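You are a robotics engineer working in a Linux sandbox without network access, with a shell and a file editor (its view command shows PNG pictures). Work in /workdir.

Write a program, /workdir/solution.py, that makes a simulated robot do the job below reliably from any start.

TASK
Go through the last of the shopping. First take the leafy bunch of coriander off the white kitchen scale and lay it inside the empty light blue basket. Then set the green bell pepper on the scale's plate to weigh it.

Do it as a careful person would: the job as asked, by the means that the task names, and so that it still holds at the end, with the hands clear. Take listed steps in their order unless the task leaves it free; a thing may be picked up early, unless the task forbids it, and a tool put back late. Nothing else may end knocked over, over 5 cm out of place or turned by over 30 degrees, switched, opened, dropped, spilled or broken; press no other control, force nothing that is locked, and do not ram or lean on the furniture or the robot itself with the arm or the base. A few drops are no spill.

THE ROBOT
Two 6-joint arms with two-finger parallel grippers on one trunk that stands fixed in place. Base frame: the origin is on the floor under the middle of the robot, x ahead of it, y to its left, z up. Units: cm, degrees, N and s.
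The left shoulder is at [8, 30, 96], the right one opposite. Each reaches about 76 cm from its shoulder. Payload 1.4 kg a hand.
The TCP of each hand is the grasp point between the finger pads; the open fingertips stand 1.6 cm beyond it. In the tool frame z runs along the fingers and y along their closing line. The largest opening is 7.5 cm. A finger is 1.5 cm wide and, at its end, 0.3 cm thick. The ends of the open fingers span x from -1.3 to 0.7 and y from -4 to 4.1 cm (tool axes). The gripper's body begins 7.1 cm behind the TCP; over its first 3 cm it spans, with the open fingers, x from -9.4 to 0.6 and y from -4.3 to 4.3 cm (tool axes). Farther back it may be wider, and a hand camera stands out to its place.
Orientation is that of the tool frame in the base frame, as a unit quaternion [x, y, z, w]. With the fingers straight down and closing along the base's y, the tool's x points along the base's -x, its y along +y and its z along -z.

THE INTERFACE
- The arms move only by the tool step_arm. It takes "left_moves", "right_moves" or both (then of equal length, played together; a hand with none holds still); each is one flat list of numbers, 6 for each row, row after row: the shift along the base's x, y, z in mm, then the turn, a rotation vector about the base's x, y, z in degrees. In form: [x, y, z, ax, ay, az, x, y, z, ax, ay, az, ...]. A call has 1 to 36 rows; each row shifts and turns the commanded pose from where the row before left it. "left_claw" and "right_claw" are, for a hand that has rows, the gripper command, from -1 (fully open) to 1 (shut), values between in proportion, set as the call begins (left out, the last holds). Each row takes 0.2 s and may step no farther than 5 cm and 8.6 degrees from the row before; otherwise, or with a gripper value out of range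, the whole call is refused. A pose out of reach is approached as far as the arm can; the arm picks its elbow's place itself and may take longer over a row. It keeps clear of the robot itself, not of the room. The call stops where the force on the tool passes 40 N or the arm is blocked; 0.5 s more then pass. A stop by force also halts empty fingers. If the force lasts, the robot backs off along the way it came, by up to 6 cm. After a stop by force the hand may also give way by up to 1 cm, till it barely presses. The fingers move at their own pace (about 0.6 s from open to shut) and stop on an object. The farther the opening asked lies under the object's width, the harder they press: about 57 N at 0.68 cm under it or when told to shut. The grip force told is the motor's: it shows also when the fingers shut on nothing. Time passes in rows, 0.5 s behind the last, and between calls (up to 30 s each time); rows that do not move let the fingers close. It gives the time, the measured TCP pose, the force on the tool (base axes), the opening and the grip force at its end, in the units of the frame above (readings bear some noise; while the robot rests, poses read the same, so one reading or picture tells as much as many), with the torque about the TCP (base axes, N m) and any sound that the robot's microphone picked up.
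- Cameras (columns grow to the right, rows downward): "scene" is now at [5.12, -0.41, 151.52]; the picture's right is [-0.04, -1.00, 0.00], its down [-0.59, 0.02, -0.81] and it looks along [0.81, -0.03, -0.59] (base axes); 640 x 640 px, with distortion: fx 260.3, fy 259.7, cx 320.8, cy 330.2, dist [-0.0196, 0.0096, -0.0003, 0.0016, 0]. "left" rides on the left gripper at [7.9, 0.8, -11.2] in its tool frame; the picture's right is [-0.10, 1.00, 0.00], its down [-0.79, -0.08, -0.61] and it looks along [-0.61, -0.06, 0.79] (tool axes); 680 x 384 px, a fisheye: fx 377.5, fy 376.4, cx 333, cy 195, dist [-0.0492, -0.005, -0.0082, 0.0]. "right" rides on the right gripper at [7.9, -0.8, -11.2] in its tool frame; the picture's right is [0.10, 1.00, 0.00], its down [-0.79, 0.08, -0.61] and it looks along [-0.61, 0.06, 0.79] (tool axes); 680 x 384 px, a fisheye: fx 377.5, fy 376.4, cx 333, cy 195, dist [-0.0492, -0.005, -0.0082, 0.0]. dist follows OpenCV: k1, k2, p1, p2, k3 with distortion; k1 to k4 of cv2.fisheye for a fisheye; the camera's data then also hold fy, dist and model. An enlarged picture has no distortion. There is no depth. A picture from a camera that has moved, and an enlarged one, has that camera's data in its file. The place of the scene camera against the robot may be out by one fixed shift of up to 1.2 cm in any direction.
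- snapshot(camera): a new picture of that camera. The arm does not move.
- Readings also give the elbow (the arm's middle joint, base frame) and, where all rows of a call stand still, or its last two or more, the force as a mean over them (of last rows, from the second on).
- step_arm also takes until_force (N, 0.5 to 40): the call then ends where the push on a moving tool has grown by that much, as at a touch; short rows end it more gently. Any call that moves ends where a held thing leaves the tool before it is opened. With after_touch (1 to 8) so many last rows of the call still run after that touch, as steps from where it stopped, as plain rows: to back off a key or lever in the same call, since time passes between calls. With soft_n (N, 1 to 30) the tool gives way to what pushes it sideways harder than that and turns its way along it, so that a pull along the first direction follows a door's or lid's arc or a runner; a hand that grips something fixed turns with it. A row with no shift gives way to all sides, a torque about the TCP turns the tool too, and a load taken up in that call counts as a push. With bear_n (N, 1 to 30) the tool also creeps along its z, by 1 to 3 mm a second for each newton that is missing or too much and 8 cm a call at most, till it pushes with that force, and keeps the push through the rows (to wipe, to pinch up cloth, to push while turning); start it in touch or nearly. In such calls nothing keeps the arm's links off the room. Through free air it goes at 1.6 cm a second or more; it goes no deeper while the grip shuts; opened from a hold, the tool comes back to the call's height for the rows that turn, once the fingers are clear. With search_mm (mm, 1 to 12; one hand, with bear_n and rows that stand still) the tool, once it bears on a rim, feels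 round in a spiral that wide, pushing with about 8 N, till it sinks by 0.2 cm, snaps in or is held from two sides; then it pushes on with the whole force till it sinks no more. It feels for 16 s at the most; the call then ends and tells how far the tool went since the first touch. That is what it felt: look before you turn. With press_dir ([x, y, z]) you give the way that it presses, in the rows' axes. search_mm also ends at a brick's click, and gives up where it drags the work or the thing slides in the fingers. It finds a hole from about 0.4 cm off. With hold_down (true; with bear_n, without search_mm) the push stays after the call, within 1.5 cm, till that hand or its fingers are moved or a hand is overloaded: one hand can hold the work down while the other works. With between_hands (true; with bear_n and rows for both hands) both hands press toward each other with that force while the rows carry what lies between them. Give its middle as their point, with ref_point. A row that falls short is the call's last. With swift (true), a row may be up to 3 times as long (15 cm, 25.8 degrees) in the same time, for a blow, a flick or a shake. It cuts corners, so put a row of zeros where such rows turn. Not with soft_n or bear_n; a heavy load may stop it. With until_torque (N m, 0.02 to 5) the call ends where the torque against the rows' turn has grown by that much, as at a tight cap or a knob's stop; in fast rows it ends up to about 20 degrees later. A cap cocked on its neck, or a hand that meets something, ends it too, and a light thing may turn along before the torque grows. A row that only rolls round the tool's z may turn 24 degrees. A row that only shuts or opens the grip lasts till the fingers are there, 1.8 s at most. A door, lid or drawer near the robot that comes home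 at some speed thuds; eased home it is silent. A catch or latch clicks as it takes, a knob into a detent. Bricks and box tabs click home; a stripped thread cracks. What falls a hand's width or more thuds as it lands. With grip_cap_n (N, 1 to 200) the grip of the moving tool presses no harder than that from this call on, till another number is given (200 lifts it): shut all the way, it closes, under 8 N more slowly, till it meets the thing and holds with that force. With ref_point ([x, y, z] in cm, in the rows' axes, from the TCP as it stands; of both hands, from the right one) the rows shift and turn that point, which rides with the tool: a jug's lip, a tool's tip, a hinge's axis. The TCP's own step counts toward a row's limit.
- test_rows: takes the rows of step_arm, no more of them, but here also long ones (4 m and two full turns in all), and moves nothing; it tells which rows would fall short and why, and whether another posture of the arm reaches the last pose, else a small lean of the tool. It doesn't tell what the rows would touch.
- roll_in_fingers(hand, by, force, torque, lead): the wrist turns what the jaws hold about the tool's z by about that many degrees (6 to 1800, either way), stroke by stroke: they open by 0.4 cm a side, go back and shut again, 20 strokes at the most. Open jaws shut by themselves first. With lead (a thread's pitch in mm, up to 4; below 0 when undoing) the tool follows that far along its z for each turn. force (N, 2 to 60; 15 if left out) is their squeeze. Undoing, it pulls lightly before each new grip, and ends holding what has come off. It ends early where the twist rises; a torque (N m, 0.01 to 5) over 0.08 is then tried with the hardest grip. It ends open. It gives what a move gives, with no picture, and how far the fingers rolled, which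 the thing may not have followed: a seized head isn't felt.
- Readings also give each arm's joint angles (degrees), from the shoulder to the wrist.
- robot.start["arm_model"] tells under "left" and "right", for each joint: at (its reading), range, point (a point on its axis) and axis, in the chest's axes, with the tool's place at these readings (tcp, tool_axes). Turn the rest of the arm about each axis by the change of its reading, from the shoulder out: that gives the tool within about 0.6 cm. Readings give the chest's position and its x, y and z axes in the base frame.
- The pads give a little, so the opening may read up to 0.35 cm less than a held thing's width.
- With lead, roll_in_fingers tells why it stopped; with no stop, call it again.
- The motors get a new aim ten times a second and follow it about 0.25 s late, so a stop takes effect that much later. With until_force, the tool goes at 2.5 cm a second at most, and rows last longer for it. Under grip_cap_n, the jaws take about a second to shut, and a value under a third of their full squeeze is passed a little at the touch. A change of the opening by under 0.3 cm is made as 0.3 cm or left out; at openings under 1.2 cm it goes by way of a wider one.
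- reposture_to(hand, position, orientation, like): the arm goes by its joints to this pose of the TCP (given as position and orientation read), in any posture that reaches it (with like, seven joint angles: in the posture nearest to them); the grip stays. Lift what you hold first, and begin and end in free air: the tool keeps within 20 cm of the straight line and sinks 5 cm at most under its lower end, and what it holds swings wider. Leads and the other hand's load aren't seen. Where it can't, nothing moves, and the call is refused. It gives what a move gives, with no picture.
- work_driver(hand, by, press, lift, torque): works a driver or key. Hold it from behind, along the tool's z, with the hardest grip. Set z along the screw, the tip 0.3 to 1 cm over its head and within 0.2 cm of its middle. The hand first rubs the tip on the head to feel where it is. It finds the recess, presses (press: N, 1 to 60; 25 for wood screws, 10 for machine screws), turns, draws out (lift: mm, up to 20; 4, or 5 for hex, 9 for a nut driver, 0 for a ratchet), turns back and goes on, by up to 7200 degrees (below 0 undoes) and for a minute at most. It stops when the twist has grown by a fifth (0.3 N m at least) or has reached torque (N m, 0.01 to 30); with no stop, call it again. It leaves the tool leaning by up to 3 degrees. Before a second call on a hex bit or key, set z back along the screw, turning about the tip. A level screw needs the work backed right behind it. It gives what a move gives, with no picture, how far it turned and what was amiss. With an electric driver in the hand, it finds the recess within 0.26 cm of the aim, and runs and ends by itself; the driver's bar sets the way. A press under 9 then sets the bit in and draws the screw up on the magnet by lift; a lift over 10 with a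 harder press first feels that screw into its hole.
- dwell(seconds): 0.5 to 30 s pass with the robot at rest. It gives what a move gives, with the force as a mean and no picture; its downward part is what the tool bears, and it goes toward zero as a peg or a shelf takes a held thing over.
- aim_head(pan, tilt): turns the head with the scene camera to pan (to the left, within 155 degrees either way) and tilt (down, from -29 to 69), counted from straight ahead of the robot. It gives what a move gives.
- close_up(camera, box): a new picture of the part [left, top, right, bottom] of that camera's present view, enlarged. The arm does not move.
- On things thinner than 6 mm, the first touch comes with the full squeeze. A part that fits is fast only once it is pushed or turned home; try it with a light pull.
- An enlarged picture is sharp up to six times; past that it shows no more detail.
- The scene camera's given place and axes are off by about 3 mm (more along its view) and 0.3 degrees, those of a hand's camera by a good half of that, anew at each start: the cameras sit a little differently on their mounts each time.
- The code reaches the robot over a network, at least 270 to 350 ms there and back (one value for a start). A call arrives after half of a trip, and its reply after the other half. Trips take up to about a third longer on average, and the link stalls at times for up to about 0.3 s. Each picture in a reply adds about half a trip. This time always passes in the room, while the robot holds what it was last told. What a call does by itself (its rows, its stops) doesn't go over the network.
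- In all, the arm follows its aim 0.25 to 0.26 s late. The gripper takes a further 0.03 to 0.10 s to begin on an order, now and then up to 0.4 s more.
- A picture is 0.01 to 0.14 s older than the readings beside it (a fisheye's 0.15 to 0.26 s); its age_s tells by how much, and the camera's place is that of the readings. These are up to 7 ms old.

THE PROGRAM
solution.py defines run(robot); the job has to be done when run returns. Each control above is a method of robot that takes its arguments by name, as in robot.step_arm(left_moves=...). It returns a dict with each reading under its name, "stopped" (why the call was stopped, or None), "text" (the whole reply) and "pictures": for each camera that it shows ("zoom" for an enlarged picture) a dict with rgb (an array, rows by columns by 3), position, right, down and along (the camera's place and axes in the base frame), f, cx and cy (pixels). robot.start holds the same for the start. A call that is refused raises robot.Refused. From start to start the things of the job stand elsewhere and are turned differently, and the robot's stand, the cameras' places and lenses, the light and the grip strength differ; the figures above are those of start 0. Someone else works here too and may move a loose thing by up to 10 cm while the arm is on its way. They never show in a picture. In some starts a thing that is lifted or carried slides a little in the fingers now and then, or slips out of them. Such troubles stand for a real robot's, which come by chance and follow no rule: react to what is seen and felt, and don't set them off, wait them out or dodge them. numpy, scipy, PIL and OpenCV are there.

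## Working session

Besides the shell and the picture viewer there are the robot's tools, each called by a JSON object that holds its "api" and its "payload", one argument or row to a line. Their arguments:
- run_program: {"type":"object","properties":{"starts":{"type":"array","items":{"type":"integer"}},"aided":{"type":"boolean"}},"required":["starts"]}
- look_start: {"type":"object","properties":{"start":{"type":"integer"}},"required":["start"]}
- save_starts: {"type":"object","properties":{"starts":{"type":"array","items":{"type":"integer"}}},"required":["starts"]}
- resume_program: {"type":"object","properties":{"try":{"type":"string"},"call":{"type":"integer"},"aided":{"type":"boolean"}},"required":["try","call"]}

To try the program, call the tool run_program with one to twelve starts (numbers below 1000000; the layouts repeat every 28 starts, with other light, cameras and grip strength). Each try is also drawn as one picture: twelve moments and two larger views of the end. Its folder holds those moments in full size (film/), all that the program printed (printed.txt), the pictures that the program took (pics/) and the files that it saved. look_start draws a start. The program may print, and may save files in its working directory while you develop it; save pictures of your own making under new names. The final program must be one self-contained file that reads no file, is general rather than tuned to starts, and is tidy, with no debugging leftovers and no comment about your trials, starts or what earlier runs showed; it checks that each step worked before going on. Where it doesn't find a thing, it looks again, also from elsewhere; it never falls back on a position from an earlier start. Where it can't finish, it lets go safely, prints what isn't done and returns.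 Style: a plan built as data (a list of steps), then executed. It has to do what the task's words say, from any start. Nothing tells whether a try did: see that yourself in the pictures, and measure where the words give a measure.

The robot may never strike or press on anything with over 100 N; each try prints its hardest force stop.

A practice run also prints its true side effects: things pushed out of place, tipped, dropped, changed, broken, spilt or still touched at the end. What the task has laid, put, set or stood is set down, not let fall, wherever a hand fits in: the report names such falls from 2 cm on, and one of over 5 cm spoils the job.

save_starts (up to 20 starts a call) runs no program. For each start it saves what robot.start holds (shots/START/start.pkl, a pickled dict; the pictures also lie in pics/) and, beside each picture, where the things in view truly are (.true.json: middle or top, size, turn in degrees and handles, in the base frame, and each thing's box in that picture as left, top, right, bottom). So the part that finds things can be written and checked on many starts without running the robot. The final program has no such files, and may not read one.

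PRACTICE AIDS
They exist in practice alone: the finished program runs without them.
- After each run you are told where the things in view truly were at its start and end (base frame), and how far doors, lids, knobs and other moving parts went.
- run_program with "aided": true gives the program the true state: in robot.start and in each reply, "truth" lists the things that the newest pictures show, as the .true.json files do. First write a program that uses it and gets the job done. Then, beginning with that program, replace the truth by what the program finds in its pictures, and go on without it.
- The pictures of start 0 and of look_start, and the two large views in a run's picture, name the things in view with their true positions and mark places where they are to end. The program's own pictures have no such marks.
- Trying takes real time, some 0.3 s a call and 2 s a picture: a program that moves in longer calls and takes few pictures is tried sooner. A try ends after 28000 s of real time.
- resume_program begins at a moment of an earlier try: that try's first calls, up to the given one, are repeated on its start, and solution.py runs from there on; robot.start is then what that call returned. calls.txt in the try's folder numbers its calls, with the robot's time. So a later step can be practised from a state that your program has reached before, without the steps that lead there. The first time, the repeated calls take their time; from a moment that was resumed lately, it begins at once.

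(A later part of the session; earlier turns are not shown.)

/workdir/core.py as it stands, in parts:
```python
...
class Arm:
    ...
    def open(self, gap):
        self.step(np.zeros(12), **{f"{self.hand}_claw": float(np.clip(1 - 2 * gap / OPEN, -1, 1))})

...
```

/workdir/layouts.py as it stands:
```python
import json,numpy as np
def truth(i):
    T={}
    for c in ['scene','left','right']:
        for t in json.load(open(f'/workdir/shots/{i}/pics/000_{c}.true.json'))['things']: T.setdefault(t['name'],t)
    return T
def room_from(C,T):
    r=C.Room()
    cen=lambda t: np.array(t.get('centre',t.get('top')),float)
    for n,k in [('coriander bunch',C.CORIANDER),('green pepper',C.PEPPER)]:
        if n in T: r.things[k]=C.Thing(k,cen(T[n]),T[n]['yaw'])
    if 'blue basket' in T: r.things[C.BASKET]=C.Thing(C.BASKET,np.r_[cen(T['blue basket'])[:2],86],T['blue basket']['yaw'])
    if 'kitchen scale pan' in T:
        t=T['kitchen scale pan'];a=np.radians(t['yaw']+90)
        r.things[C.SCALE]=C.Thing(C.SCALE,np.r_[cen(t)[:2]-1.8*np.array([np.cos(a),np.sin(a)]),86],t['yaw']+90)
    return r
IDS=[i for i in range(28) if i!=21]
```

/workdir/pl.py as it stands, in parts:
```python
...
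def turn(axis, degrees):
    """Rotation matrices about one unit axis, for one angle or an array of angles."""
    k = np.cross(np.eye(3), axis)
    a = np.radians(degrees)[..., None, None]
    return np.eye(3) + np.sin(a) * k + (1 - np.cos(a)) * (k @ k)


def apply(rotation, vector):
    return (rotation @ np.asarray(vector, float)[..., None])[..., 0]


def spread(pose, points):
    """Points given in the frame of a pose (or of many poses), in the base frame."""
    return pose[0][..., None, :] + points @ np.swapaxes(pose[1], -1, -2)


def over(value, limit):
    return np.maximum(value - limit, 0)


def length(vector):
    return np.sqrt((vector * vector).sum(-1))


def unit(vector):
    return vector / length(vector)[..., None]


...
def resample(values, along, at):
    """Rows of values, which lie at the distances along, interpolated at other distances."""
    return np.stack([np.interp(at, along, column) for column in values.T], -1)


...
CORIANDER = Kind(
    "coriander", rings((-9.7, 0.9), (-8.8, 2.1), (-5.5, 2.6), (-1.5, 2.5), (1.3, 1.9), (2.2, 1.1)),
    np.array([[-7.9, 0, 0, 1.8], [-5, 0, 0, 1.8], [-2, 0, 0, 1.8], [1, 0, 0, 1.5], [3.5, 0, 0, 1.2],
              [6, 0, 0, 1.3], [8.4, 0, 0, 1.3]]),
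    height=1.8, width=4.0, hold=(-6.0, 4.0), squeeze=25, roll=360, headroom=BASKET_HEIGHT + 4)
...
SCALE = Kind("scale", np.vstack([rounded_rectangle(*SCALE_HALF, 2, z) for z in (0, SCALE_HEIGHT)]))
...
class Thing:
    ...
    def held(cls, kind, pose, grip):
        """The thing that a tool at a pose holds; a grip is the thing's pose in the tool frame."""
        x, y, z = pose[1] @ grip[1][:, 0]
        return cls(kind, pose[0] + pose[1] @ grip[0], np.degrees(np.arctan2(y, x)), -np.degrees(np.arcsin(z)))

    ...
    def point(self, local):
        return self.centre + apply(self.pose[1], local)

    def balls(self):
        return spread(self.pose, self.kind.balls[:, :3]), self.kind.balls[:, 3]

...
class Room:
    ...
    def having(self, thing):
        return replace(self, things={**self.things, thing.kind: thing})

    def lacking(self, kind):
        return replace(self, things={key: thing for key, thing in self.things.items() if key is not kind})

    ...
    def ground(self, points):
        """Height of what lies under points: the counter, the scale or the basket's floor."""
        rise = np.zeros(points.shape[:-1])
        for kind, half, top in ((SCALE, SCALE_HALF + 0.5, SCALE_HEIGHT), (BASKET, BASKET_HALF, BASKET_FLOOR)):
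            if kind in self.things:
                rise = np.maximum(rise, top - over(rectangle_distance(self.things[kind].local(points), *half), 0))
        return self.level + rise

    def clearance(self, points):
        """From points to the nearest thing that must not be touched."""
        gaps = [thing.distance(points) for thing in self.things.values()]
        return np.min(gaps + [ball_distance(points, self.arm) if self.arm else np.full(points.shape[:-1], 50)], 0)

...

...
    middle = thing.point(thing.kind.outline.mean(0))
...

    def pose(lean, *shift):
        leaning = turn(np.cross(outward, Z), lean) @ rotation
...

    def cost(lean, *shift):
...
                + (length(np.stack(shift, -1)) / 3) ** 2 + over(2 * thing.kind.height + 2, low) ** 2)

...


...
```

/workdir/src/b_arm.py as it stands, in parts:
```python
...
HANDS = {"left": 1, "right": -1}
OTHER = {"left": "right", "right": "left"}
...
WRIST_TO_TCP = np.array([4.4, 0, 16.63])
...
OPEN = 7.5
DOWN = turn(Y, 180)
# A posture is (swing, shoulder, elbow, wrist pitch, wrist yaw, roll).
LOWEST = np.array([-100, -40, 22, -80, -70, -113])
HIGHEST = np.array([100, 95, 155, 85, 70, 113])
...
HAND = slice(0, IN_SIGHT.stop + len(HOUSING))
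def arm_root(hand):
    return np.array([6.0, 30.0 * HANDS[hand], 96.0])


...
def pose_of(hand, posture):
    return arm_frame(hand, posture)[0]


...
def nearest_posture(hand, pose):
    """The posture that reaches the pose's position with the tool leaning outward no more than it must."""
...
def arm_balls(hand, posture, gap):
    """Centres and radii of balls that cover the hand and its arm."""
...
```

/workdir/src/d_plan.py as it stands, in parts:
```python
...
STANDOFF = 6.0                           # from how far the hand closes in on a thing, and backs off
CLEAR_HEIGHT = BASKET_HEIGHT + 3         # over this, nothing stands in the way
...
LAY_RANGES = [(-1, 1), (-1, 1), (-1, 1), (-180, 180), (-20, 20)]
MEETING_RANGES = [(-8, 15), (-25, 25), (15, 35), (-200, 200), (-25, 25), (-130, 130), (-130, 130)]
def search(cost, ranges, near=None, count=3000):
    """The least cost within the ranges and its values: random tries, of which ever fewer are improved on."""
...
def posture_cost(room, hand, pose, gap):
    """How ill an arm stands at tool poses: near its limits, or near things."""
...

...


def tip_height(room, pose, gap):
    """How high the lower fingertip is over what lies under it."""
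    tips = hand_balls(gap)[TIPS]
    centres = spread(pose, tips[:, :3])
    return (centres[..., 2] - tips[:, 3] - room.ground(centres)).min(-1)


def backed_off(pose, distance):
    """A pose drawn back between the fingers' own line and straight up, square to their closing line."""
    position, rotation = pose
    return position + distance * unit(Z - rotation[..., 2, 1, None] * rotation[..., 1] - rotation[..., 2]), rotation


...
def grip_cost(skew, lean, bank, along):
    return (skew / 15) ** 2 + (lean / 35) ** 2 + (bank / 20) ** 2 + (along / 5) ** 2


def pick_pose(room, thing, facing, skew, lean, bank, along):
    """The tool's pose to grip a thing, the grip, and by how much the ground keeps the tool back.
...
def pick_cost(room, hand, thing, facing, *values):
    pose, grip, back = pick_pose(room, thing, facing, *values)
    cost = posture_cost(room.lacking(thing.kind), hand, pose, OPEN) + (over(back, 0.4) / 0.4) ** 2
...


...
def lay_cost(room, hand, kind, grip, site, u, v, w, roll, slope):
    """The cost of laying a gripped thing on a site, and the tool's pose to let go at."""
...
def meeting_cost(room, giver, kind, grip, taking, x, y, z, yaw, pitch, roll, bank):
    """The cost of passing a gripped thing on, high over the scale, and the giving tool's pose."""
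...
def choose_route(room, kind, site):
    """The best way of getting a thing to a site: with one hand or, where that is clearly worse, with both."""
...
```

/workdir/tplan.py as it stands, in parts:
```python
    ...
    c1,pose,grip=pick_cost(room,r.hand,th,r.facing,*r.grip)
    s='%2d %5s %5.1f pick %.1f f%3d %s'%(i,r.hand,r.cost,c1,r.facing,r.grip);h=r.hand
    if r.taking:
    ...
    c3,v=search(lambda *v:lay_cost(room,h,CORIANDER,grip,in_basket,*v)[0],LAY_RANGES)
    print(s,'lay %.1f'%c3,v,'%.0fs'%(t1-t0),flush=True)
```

```bash
cd /workdir; ls src; tail -5 src/d_plan.py
cat > src/d_way.py <<'E'
# ---------------------------------------------------------------- choosing ways

def sight_cost(room, pose, thing):
    """How nearly other things hide a thing's green part from the cameras of tools at poses."""
    camera = pose[0] + pose[1] @ CAMERA
    ends = spread(thing.pose, np.outer([thing.kind.outline[:, 0].min() + 2, 0], X))
    line = np.concatenate([ends + k * (camera[..., None, :] - ends) for k in np.linspace(0.3, 0.9, 7)], -2)
    return over(2.5, room.lacking(thing.kind).clearance(line).min(-1)) ** 2


def look_posture(room, hand, thing, rotation, distance):
    """A posture, with the tool turned nearly as given, from which the hand's camera sees a thing from afar."""
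    middle = thing.point(thing.kind.outline.mean(0))
    outward = unit((middle - arm_root(hand)) * [1, 1, 0])

    def pose(lean, *shift):
        leaning = turn(np.cross(outward, Z), lean) @ rotation
        return middle - apply(leaning, np.stack(shift, -1) + CAMERA + distance * CAMERA_AXIS), leaning

    def cost(lean, *shift):
        at = pose(lean, *shift)
        low = tip_height(room, at, OPEN)
        return (posture_cost(room, hand, at, OPEN) + sight_cost(room, at, thing) + (lean / 10) ** 2
                + (length(np.stack(shift, -1)) / 3) ** 2 + over(2 * thing.kind.height + 2, low) ** 2)

    return nearest_posture(hand, pose(*search(cost, [(-30, 30), (-8, 8), (-8, 8), (-3, 8)], count=700)[1]))


def way_clearance(room, hand, postures, gap, load):
    """For each ball of the arm and its load (balls in the tool frame): how far from things, how high over the ground."""
    centres, radii = arm_balls(hand, postures, gap)
    centres = np.concatenate([spread(pose_of(hand, postures), load[:, :3]), centres], -2)
    radii = np.r_[load[:, 3], radii]
    above = centres[..., 2] - room.ground(centres) - radii
    return room.clearance(centres) - radii, above[..., :len(load) + HAND.stop]


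def plan_way(room, hand, start, goal, gap, load, headroom):
    """Postures from start to goal: a way over the top, pulled taut but pushed away from things and the ground."""
    count, reach = 36, np.array([0.8, 0.8, 0.6, 0.4, 0.3, 0.25])

    def crowding(postures):
        clear, above = way_clearance(room, hand, postures, gap, load)
        return ((0.02 * over(5.5, clear) ** 4 + 10 * over(2, clear) ** 2).sum(-1) + (over(2, above) ** 2).sum(-1)
                + over(headroom, above.min(-1)) ** 2 / headroom)

    def cost(flat):
        inner = flat.reshape(-1, 6) / reach
        steps = np.diff(np.vstack([start, inner, goal]) * reach, axis=0)
        near = crowding(inner + 0.01 * np.vstack([np.zeros(6), np.diag(1 / reach)])[:, None])
        slope = (near[1:] - near[0]).T / 0.01 + 2 * stiffness * (steps[:-1] - steps[1:])
        return near[0].sum() + stiffness * (steps ** 2).sum(), slope.ravel()

    def even(way, n):
        along = np.r_[0, np.cumsum(length(np.diff(way, axis=0) * reach) + 1e-6)]
        return resample(way, along, np.linspace(0, along[-1], n)), along[-1]

    def raised(posture):
        position, rotation = pose_of(hand, posture)
        rises = np.linspace(0, over(room.level + CLEAR_HEIGHT + 6, position[2]), 5)
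        return [nearest_posture(hand, (position + rise * Z, rotation)) for rise in rises]

    way = np.array([start, *raised(start), *raised(goal)[::-1], goal])
    bounds = np.tile(np.c_[LOWEST * reach, HIGHEST * reach], (count - 2, 1))
    for _ in range(4):
        way, total = even(way, count)
        stiffness = 12 * count / max(total, 20)
        result = minimize(cost, (way[1:-1] * reach).ravel(), jac=True, method="L-BFGS-B", bounds=bounds,
                          options={"maxiter": 25})
        way[1:-1] = result.x.reshape(-1, 6) / reach
    return even(way, 4 * count)[0]

E
python3 - <<'E'
import re
s=open('/workdir/src/b_arm.py').read()
s=s.replace("OPEN = 7.5\n","CAMERA, CAMERA_AXIS = np.array([7.9, 0, -11.2]), np.array([-0.61, 0, 0.79])\nOPEN = 7.5\n")
open('/workdir/src/b_arm.py','w').write(s)
w=open('/workdir/src/d_way.py').read()
a=w.index('def sight_cost');b=w.index('def look_posture')
sight=w[a:b];open('/workdir/src/d_way.py','w').write(w[:a]+w[b:])
s=open('/workdir/src/d_plan.py').read()
s=s.replace("def tip_height(",sight+"def tip_height(")
s=s.replace("    return cost + grip_cost(*values), pose, grip","    return cost + sight_cost(room, backed_off(pose, STANDOFF), thing) + grip_cost(*values), pose, grip")
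open('/workdir/src/d_plan.py','w').write(s)
E
cat src/a_head.py src/b_arm.py src/c_things.py src/d_plan.py src/d_way.py > pl.py
cat > tway.py <<'E'
import pl as C, time, sys
from pl import *
from layouts import *
np.set_printoptions(precision=1,suppress=True,linewidth=220)
PARK={h:np.array([55*s,-15,85,70,0,0.]) for h,s in HANDS.items()}
NO=np.zeros((0,4))
def way(tag,room,h,a,b,gap,load=NO,head=17):
    w=plan_way(room,h,a,b,gap,load,head);cl,ab=way_clearance(room,h,w,gap,load);cl=cl.min(-1);ab=ab.min(-1)
    return ' | %s %.1f (%.1f %.1f) up %.0f'%(tag,cl.min(),cl[0],cl[-1],ab.max())
for i in (map(int,sys.argv[1:]) if sys.argv[1:] else IDS):
    room=room_from(C,truth(i))
    if SCALE not in room.things: c=room.things[CORIANDER].centre;room.things[SCALE]=Thing(SCALE,np.r_[c[0]-2,c[1]-2.5,86],0)
    kind=CORIANDER
    r=choose_route(room,kind,in_basket);th=room.things[kind];h=r.hand
    c1,pose,grip=pick_cost(room,h,th,r.facing,*r.grip)
    s='%2d %5s %5.1f pick %.1f f%3d %s'%(i,r.hand,r.cost,c1,r.facing,r.grip)
    lp=look_posture(room,h,th,pose[1],24);s+=' sight %.1f'%sight_cost(room,pose_of(h,lp),th)
    s+=way('look',room,h,PARK[h],lp,7.5)
    bare=room.lacking(kind);at=nearest_posture(h,(pose[0]+3*Z,pose[1]))
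    load=lambda g:np.c_[spread(g,kind.balls[:,:3]),kind.balls[:,3]]
    if r.taking:
        c2,v=search(lambda *v:meeting_cost(room,h,kind,grip,r.taking,*v)[0],MEETING_RANGES)
        gp=meeting_cost(room,h,kind,grip,r.taking,*v)[1];g=nearest_posture(h,gp)
        s+=way('offer',bare,h,at,g,4,load(grip))
        off=Thing.held(kind,gp,grip);o=OTHER[h]
        rm=replace(room.having(off),arm=arm_balls(h,g,4))
        # taker's bank relative to the roll-free thing
        tp,grip2,_=pick_pose(rm,off,r.taking[0],0,r.taking[1],v[-1],r.taking[2])
        lp=look_posture(rm,o,off,tp[1],24);s+=' sight %.1f'%sight_cost(rm,pose_of(o,lp),off)
        s+=way('look',rm,o,PARK[o],lp,7.5)
        s+=' tk %.1f'%pick_cost(rm,o,off,r.taking[0],0,r.taking[1],v[-1],r.taking[2])[0]
        at=nearest_posture(o,tp)
        rm=replace(room.having(off),arm=arm_balls(o,at,4))
        s+=way('leave',rm,h,nearest_posture(h,backed_off(gp,6)),PARK[h],7.5)
        h,grip=o,grip2
    c3,v=search(lambda *v:lay_cost(room,h,kind,grip,in_basket,*v)[0],LAY_RANGES)
    lp=lay_cost(room,h,kind,grip,in_basket,*v[:,None])[1];lp=lp[0][0],lp[1][0]
    s+=' lay %.1f'%c3+way('put',bare,h,at,nearest_posture(h,(lp[0]+2*Z,lp[1])),4,load(grip))
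    print(s,flush=True)
E
export OMP_NUM_THREADS=1 OPENBLAS_NUM_THREADS=1; (python3 tway.py 0 1 2 3 4 5 6 7 8 9 10 11 12 13 > /tmp/a.txt 2>&1 & python3 tway.py 14 15 16 17 18 19 20 22 23 24 25 26 27 > /tmp/b.txt 2>&1; wait); cat /tmp/a.txt /tmp/b.txt
```

```text
a_head.py
b_arm.py
c_things.py
d_plan.py
e_see.py
f_robot.py
g_job.py
                return cost + meeting_cost(room, hand, kind, grip, taking, *values[4:])[0]
            cost, values = search(passing, grip_ranges(kind) + MEETING_RANGES)
            routes.append(Route(cost + later + HANDOVER_COST, hand, facing, values[:4], taking))
    return min(routes, key=lambda route: route.cost)

 0 right   6.2 pick 3.2 f180 [-10.5 -35.4  -8.3  -5.6] sight 0.0 | look 3.2 (24.1 3.4) up 27 lay 2.4 | put 2.0 (8.7 2.0) up 17
 1 right  10.2 pick 6.3 f180 [-13.6 -45.8 -15.9  -5.8] sight 0.0 | look 3.2 (26.6 3.7) up 27 lay 2.7 | put 1.5 (5.8 1.5) up 17
 2  left  14.5 pick 4.1 f  0 [ 13.4 -38.4   4.6  -5.6] sight 0.0 | look 4.4 (40.7 4.4) up 27 | offer 7.0 (7.0 14.4) up 20 sight 0.0 | look 3.5 (39.8 4.6) up 27 tk 23.0 | leave 3.7 (3.7 36.0) up 28 lay 4.5 | put 1.8 (4.8 1.8) up 18
 3 right   2.4 pick 0.2 f180 [ 3.6 -0.3 -3.7  0.3] sight 0.0 | look 5.0 (14.5 5.0) up 27 lay 2.2 | put 1.7 (8.8 1.7) up 17
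 4 right   3.7 pick 1.1 f  0 [ 2.7  9.2  5.3 -0.2] sight 0.0 | look 5.8 (18.0 5.8) up 27 lay 2.5 | put 1.6 (7.6 1.6) up 17
 5 right   6.9 pick 3.7 f180 [ -9.4 -42.8  -7.2  -5.4] sight 3.8 | look 2.1 (26.3 2.1) up 27 lay 3.0 | put 1.5 (2.6 1.5) up 17
 6 right   8.4 pick 5.3 f180 [-10.4 -49.7 -12.5  -5.4] sight 0.0 | look 2.1 (22.0 2.9) up 27 lay 2.7 | put 1.4 (6.1 1.4) up 17
 7 right   3.3 pick 1.2 f180 [ -5.2 -20.   -4.5  -2.4] sight 0.0 | look 3.8 (18.5 3.9) up 27 lay 2.1 | put 1.5 (8.8 1.5) up 17
 8 right   8.8 pick 5.2 f180 [-13.7 -48.7  -9.9  -5.1] sight 0.0 | look 2.1 (23.3 2.8) up 27 lay 3.5 | put 1.4 (5.6 1.4) up 17
 9  left  11.2 pick 1.6 f  0 [ -1.  -23.5   2.5  -4.7] sight 0.0 | look 4.4 (37.4 4.4) up 27 | offer 8.8 (8.8 18.7) up 21 sight 0.0 | look 4.2 (33.0 4.7) up 27 tk 25.7 | leave 4.3 (4.3 34.0) up 27 lay 3.2 | put 1.4 (3.6 1.4) up 19
10  left   4.5 pick 0.3 f180 [-2.8  6.  -2.1  1.8] sight 0.0 | look 5.6 (28.8 5.6) up 27 lay 4.2 | put 1.5 (8.8 1.5) up 17
11 right   6.5 pick 3.9 f180 [ -7.9 -41.1 -11.6  -5.8] sight 0.0 | look 3.0 (18.8 3.6) up 27 lay 2.6 | put 1.8 (4.2 1.8) up 17
12  left  15.2 pick 3.9 f  0 [ 13.2 -39.4   5.2  -4.5] sight 0.0 | look 4.4 (39.2 4.4) up 27 | offer 8.8 (8.8 11.8) up 18 sight 0.0 | look 3.8 (38.4 4.1) up 27 tk 23.7 | leave 2.6 (2.6 39.2) up 27 lay 4.0 | put 1.3 (5.0 1.3) up 19
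13  left  15.3 pick 3.2 f  0 [  8.8 -41.2   4.6  -4.2] sight 0.0 | look 4.4 (45.0 4.4) up 27 | offer 4.6 (7.0 12.0) up 18 sight 0.0 | look 3.8 (39.0 4.4) up 27 tk 25.3 | leave 2.5 (2.5 43.5) up 27 lay 4.8 | put 1.3 (4.8 1.3) up 18
14 right   2.5 pick 0.4 f180 [-3.1 -9.  -4.6 -0.6] sight 0.0 | look 4.5 (17.8 4.5) up 27 lay 2.0 | put 1.6 (8.8 1.6) up 17
15 right   4.2 pick 1.6 f  0 [ 2.4  8.9  5.8 -0.4] sight 0.0 | look 5.9 (17.2 5.9) up 27 lay 2.4 | put 1.7 (8.7 1.7) up 17
16 right   3.4 pick 0.9 f  0 [10.7  4.3  3.   1. ] sight 0.0 | look 5.5 (15.9 5.5) up 27 lay 2.5 | put 1.5 (8.8 1.5) up 16
17  left  13.3 pick 3.1 f180 [-17.6  10.1  -6.3   3.1] sight 0.0 | look 5.4 (34.2 5.4) up 27 lay 8.5 | put 1.2 (8.0 1.2) up 17
18 right   7.6 pick 4.2 f180 [ -6.2 -47.7 -10.6  -5.7] sight 0.0 | look 3.0 (19.6 3.7) up 27 lay 3.3 | put 1.5 (7.2 1.5) up 17
19  left  10.9 pick 2.8 f180 [11.  32.5 -0.  -4. ] sight 0.0 | look 6.8 (40.8 6.8) up 27 | offer 7.2 (7.2 10.4) up 17 sight 0.0 | look 2.8 (23.0 2.8) up 31 tk 4.7 | leave 0.1 (0.1 40.8) up 27 lay 2.6 | put 1.7 (10.8 1.7) up 23
20  left  13.3 pick 3.1 f180 [15.  27.2 -1.  -4.4] sight 0.0 | look 6.7 (40.9 6.7) up 27 | offer 5.8 (8.8 9.6) up 18 sight 0.0 | look 3.0 (33.9 3.0) up 27 tk 16.4 | leave 3.2 (3.2 40.9) up 27 lay 3.3 | put 1.5 (5.9 1.5) up 18
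22  left  16.5 pick 3.3 f  0 [  8.3 -39.8   5.3  -4.3] sight 0.0 | look 4.5 (43.5 4.5) up 27 | offer 4.6 (8.5 14.7) up 18 sight 0.0 | look 3.8 (40.3 4.3) up 27 tk 25.2 | leave 2.7 (2.7 42.4) up 27 lay 5.7 | put 1.3 (5.2 1.3) up 18
23 right   5.9 pick 3.3 f180 [ -8.9 -34.5 -10.3  -5.8] sight 0.8 | look 3.5 (20.6 3.7) up 27 lay 2.2 | put 1.8 (2.7 2.0) up 17
24  left  11.2 pick 1.3 f180 [ -6.2 -20.3  -2.9   3.5] sight 0.0 | look 3.7 (34.0 3.7) up 27 | offer 8.4 (8.4 21.6) up 23 sight 0.0 | look 3.0 (33.6 3.2) up 27 tk 35.0 | leave 4.3 (4.4 30.7) up 29 lay 2.8 | put 1.3 (1.5 1.6) up 21
25  left  11.7 pick 1.3 f  0 [ -2.7 -16.9   2.8  -4.6] sight 0.0 | look 4.6 (39.0 4.6) up 27 | offer 5.0 (6.3 15.7) up 22 sight 0.0 | look 3.4 (35.2 4.4) up 27 tk 31.1 | leave 4.3 (4.3 36.5) up 27 lay 3.2 | put 1.4 (2.4 1.4) up 19
26 right   5.3 pick 2.4 f180 [ -7.2 -36.3  -2.8  -4.7] sight 0.0 | look 2.7 (19.1 2.8) up 27 lay 2.8 | put 1.4 (7.3 1.4) up 17
27 right   7.1 pick 3.7 f180 [-12.  -43.2  -6.6  -5.1] sight 0.0 | look 2.5 (19.3 2.8) up 27 lay 3.0 | put 1.4 (7.1 1.4) up 17
```

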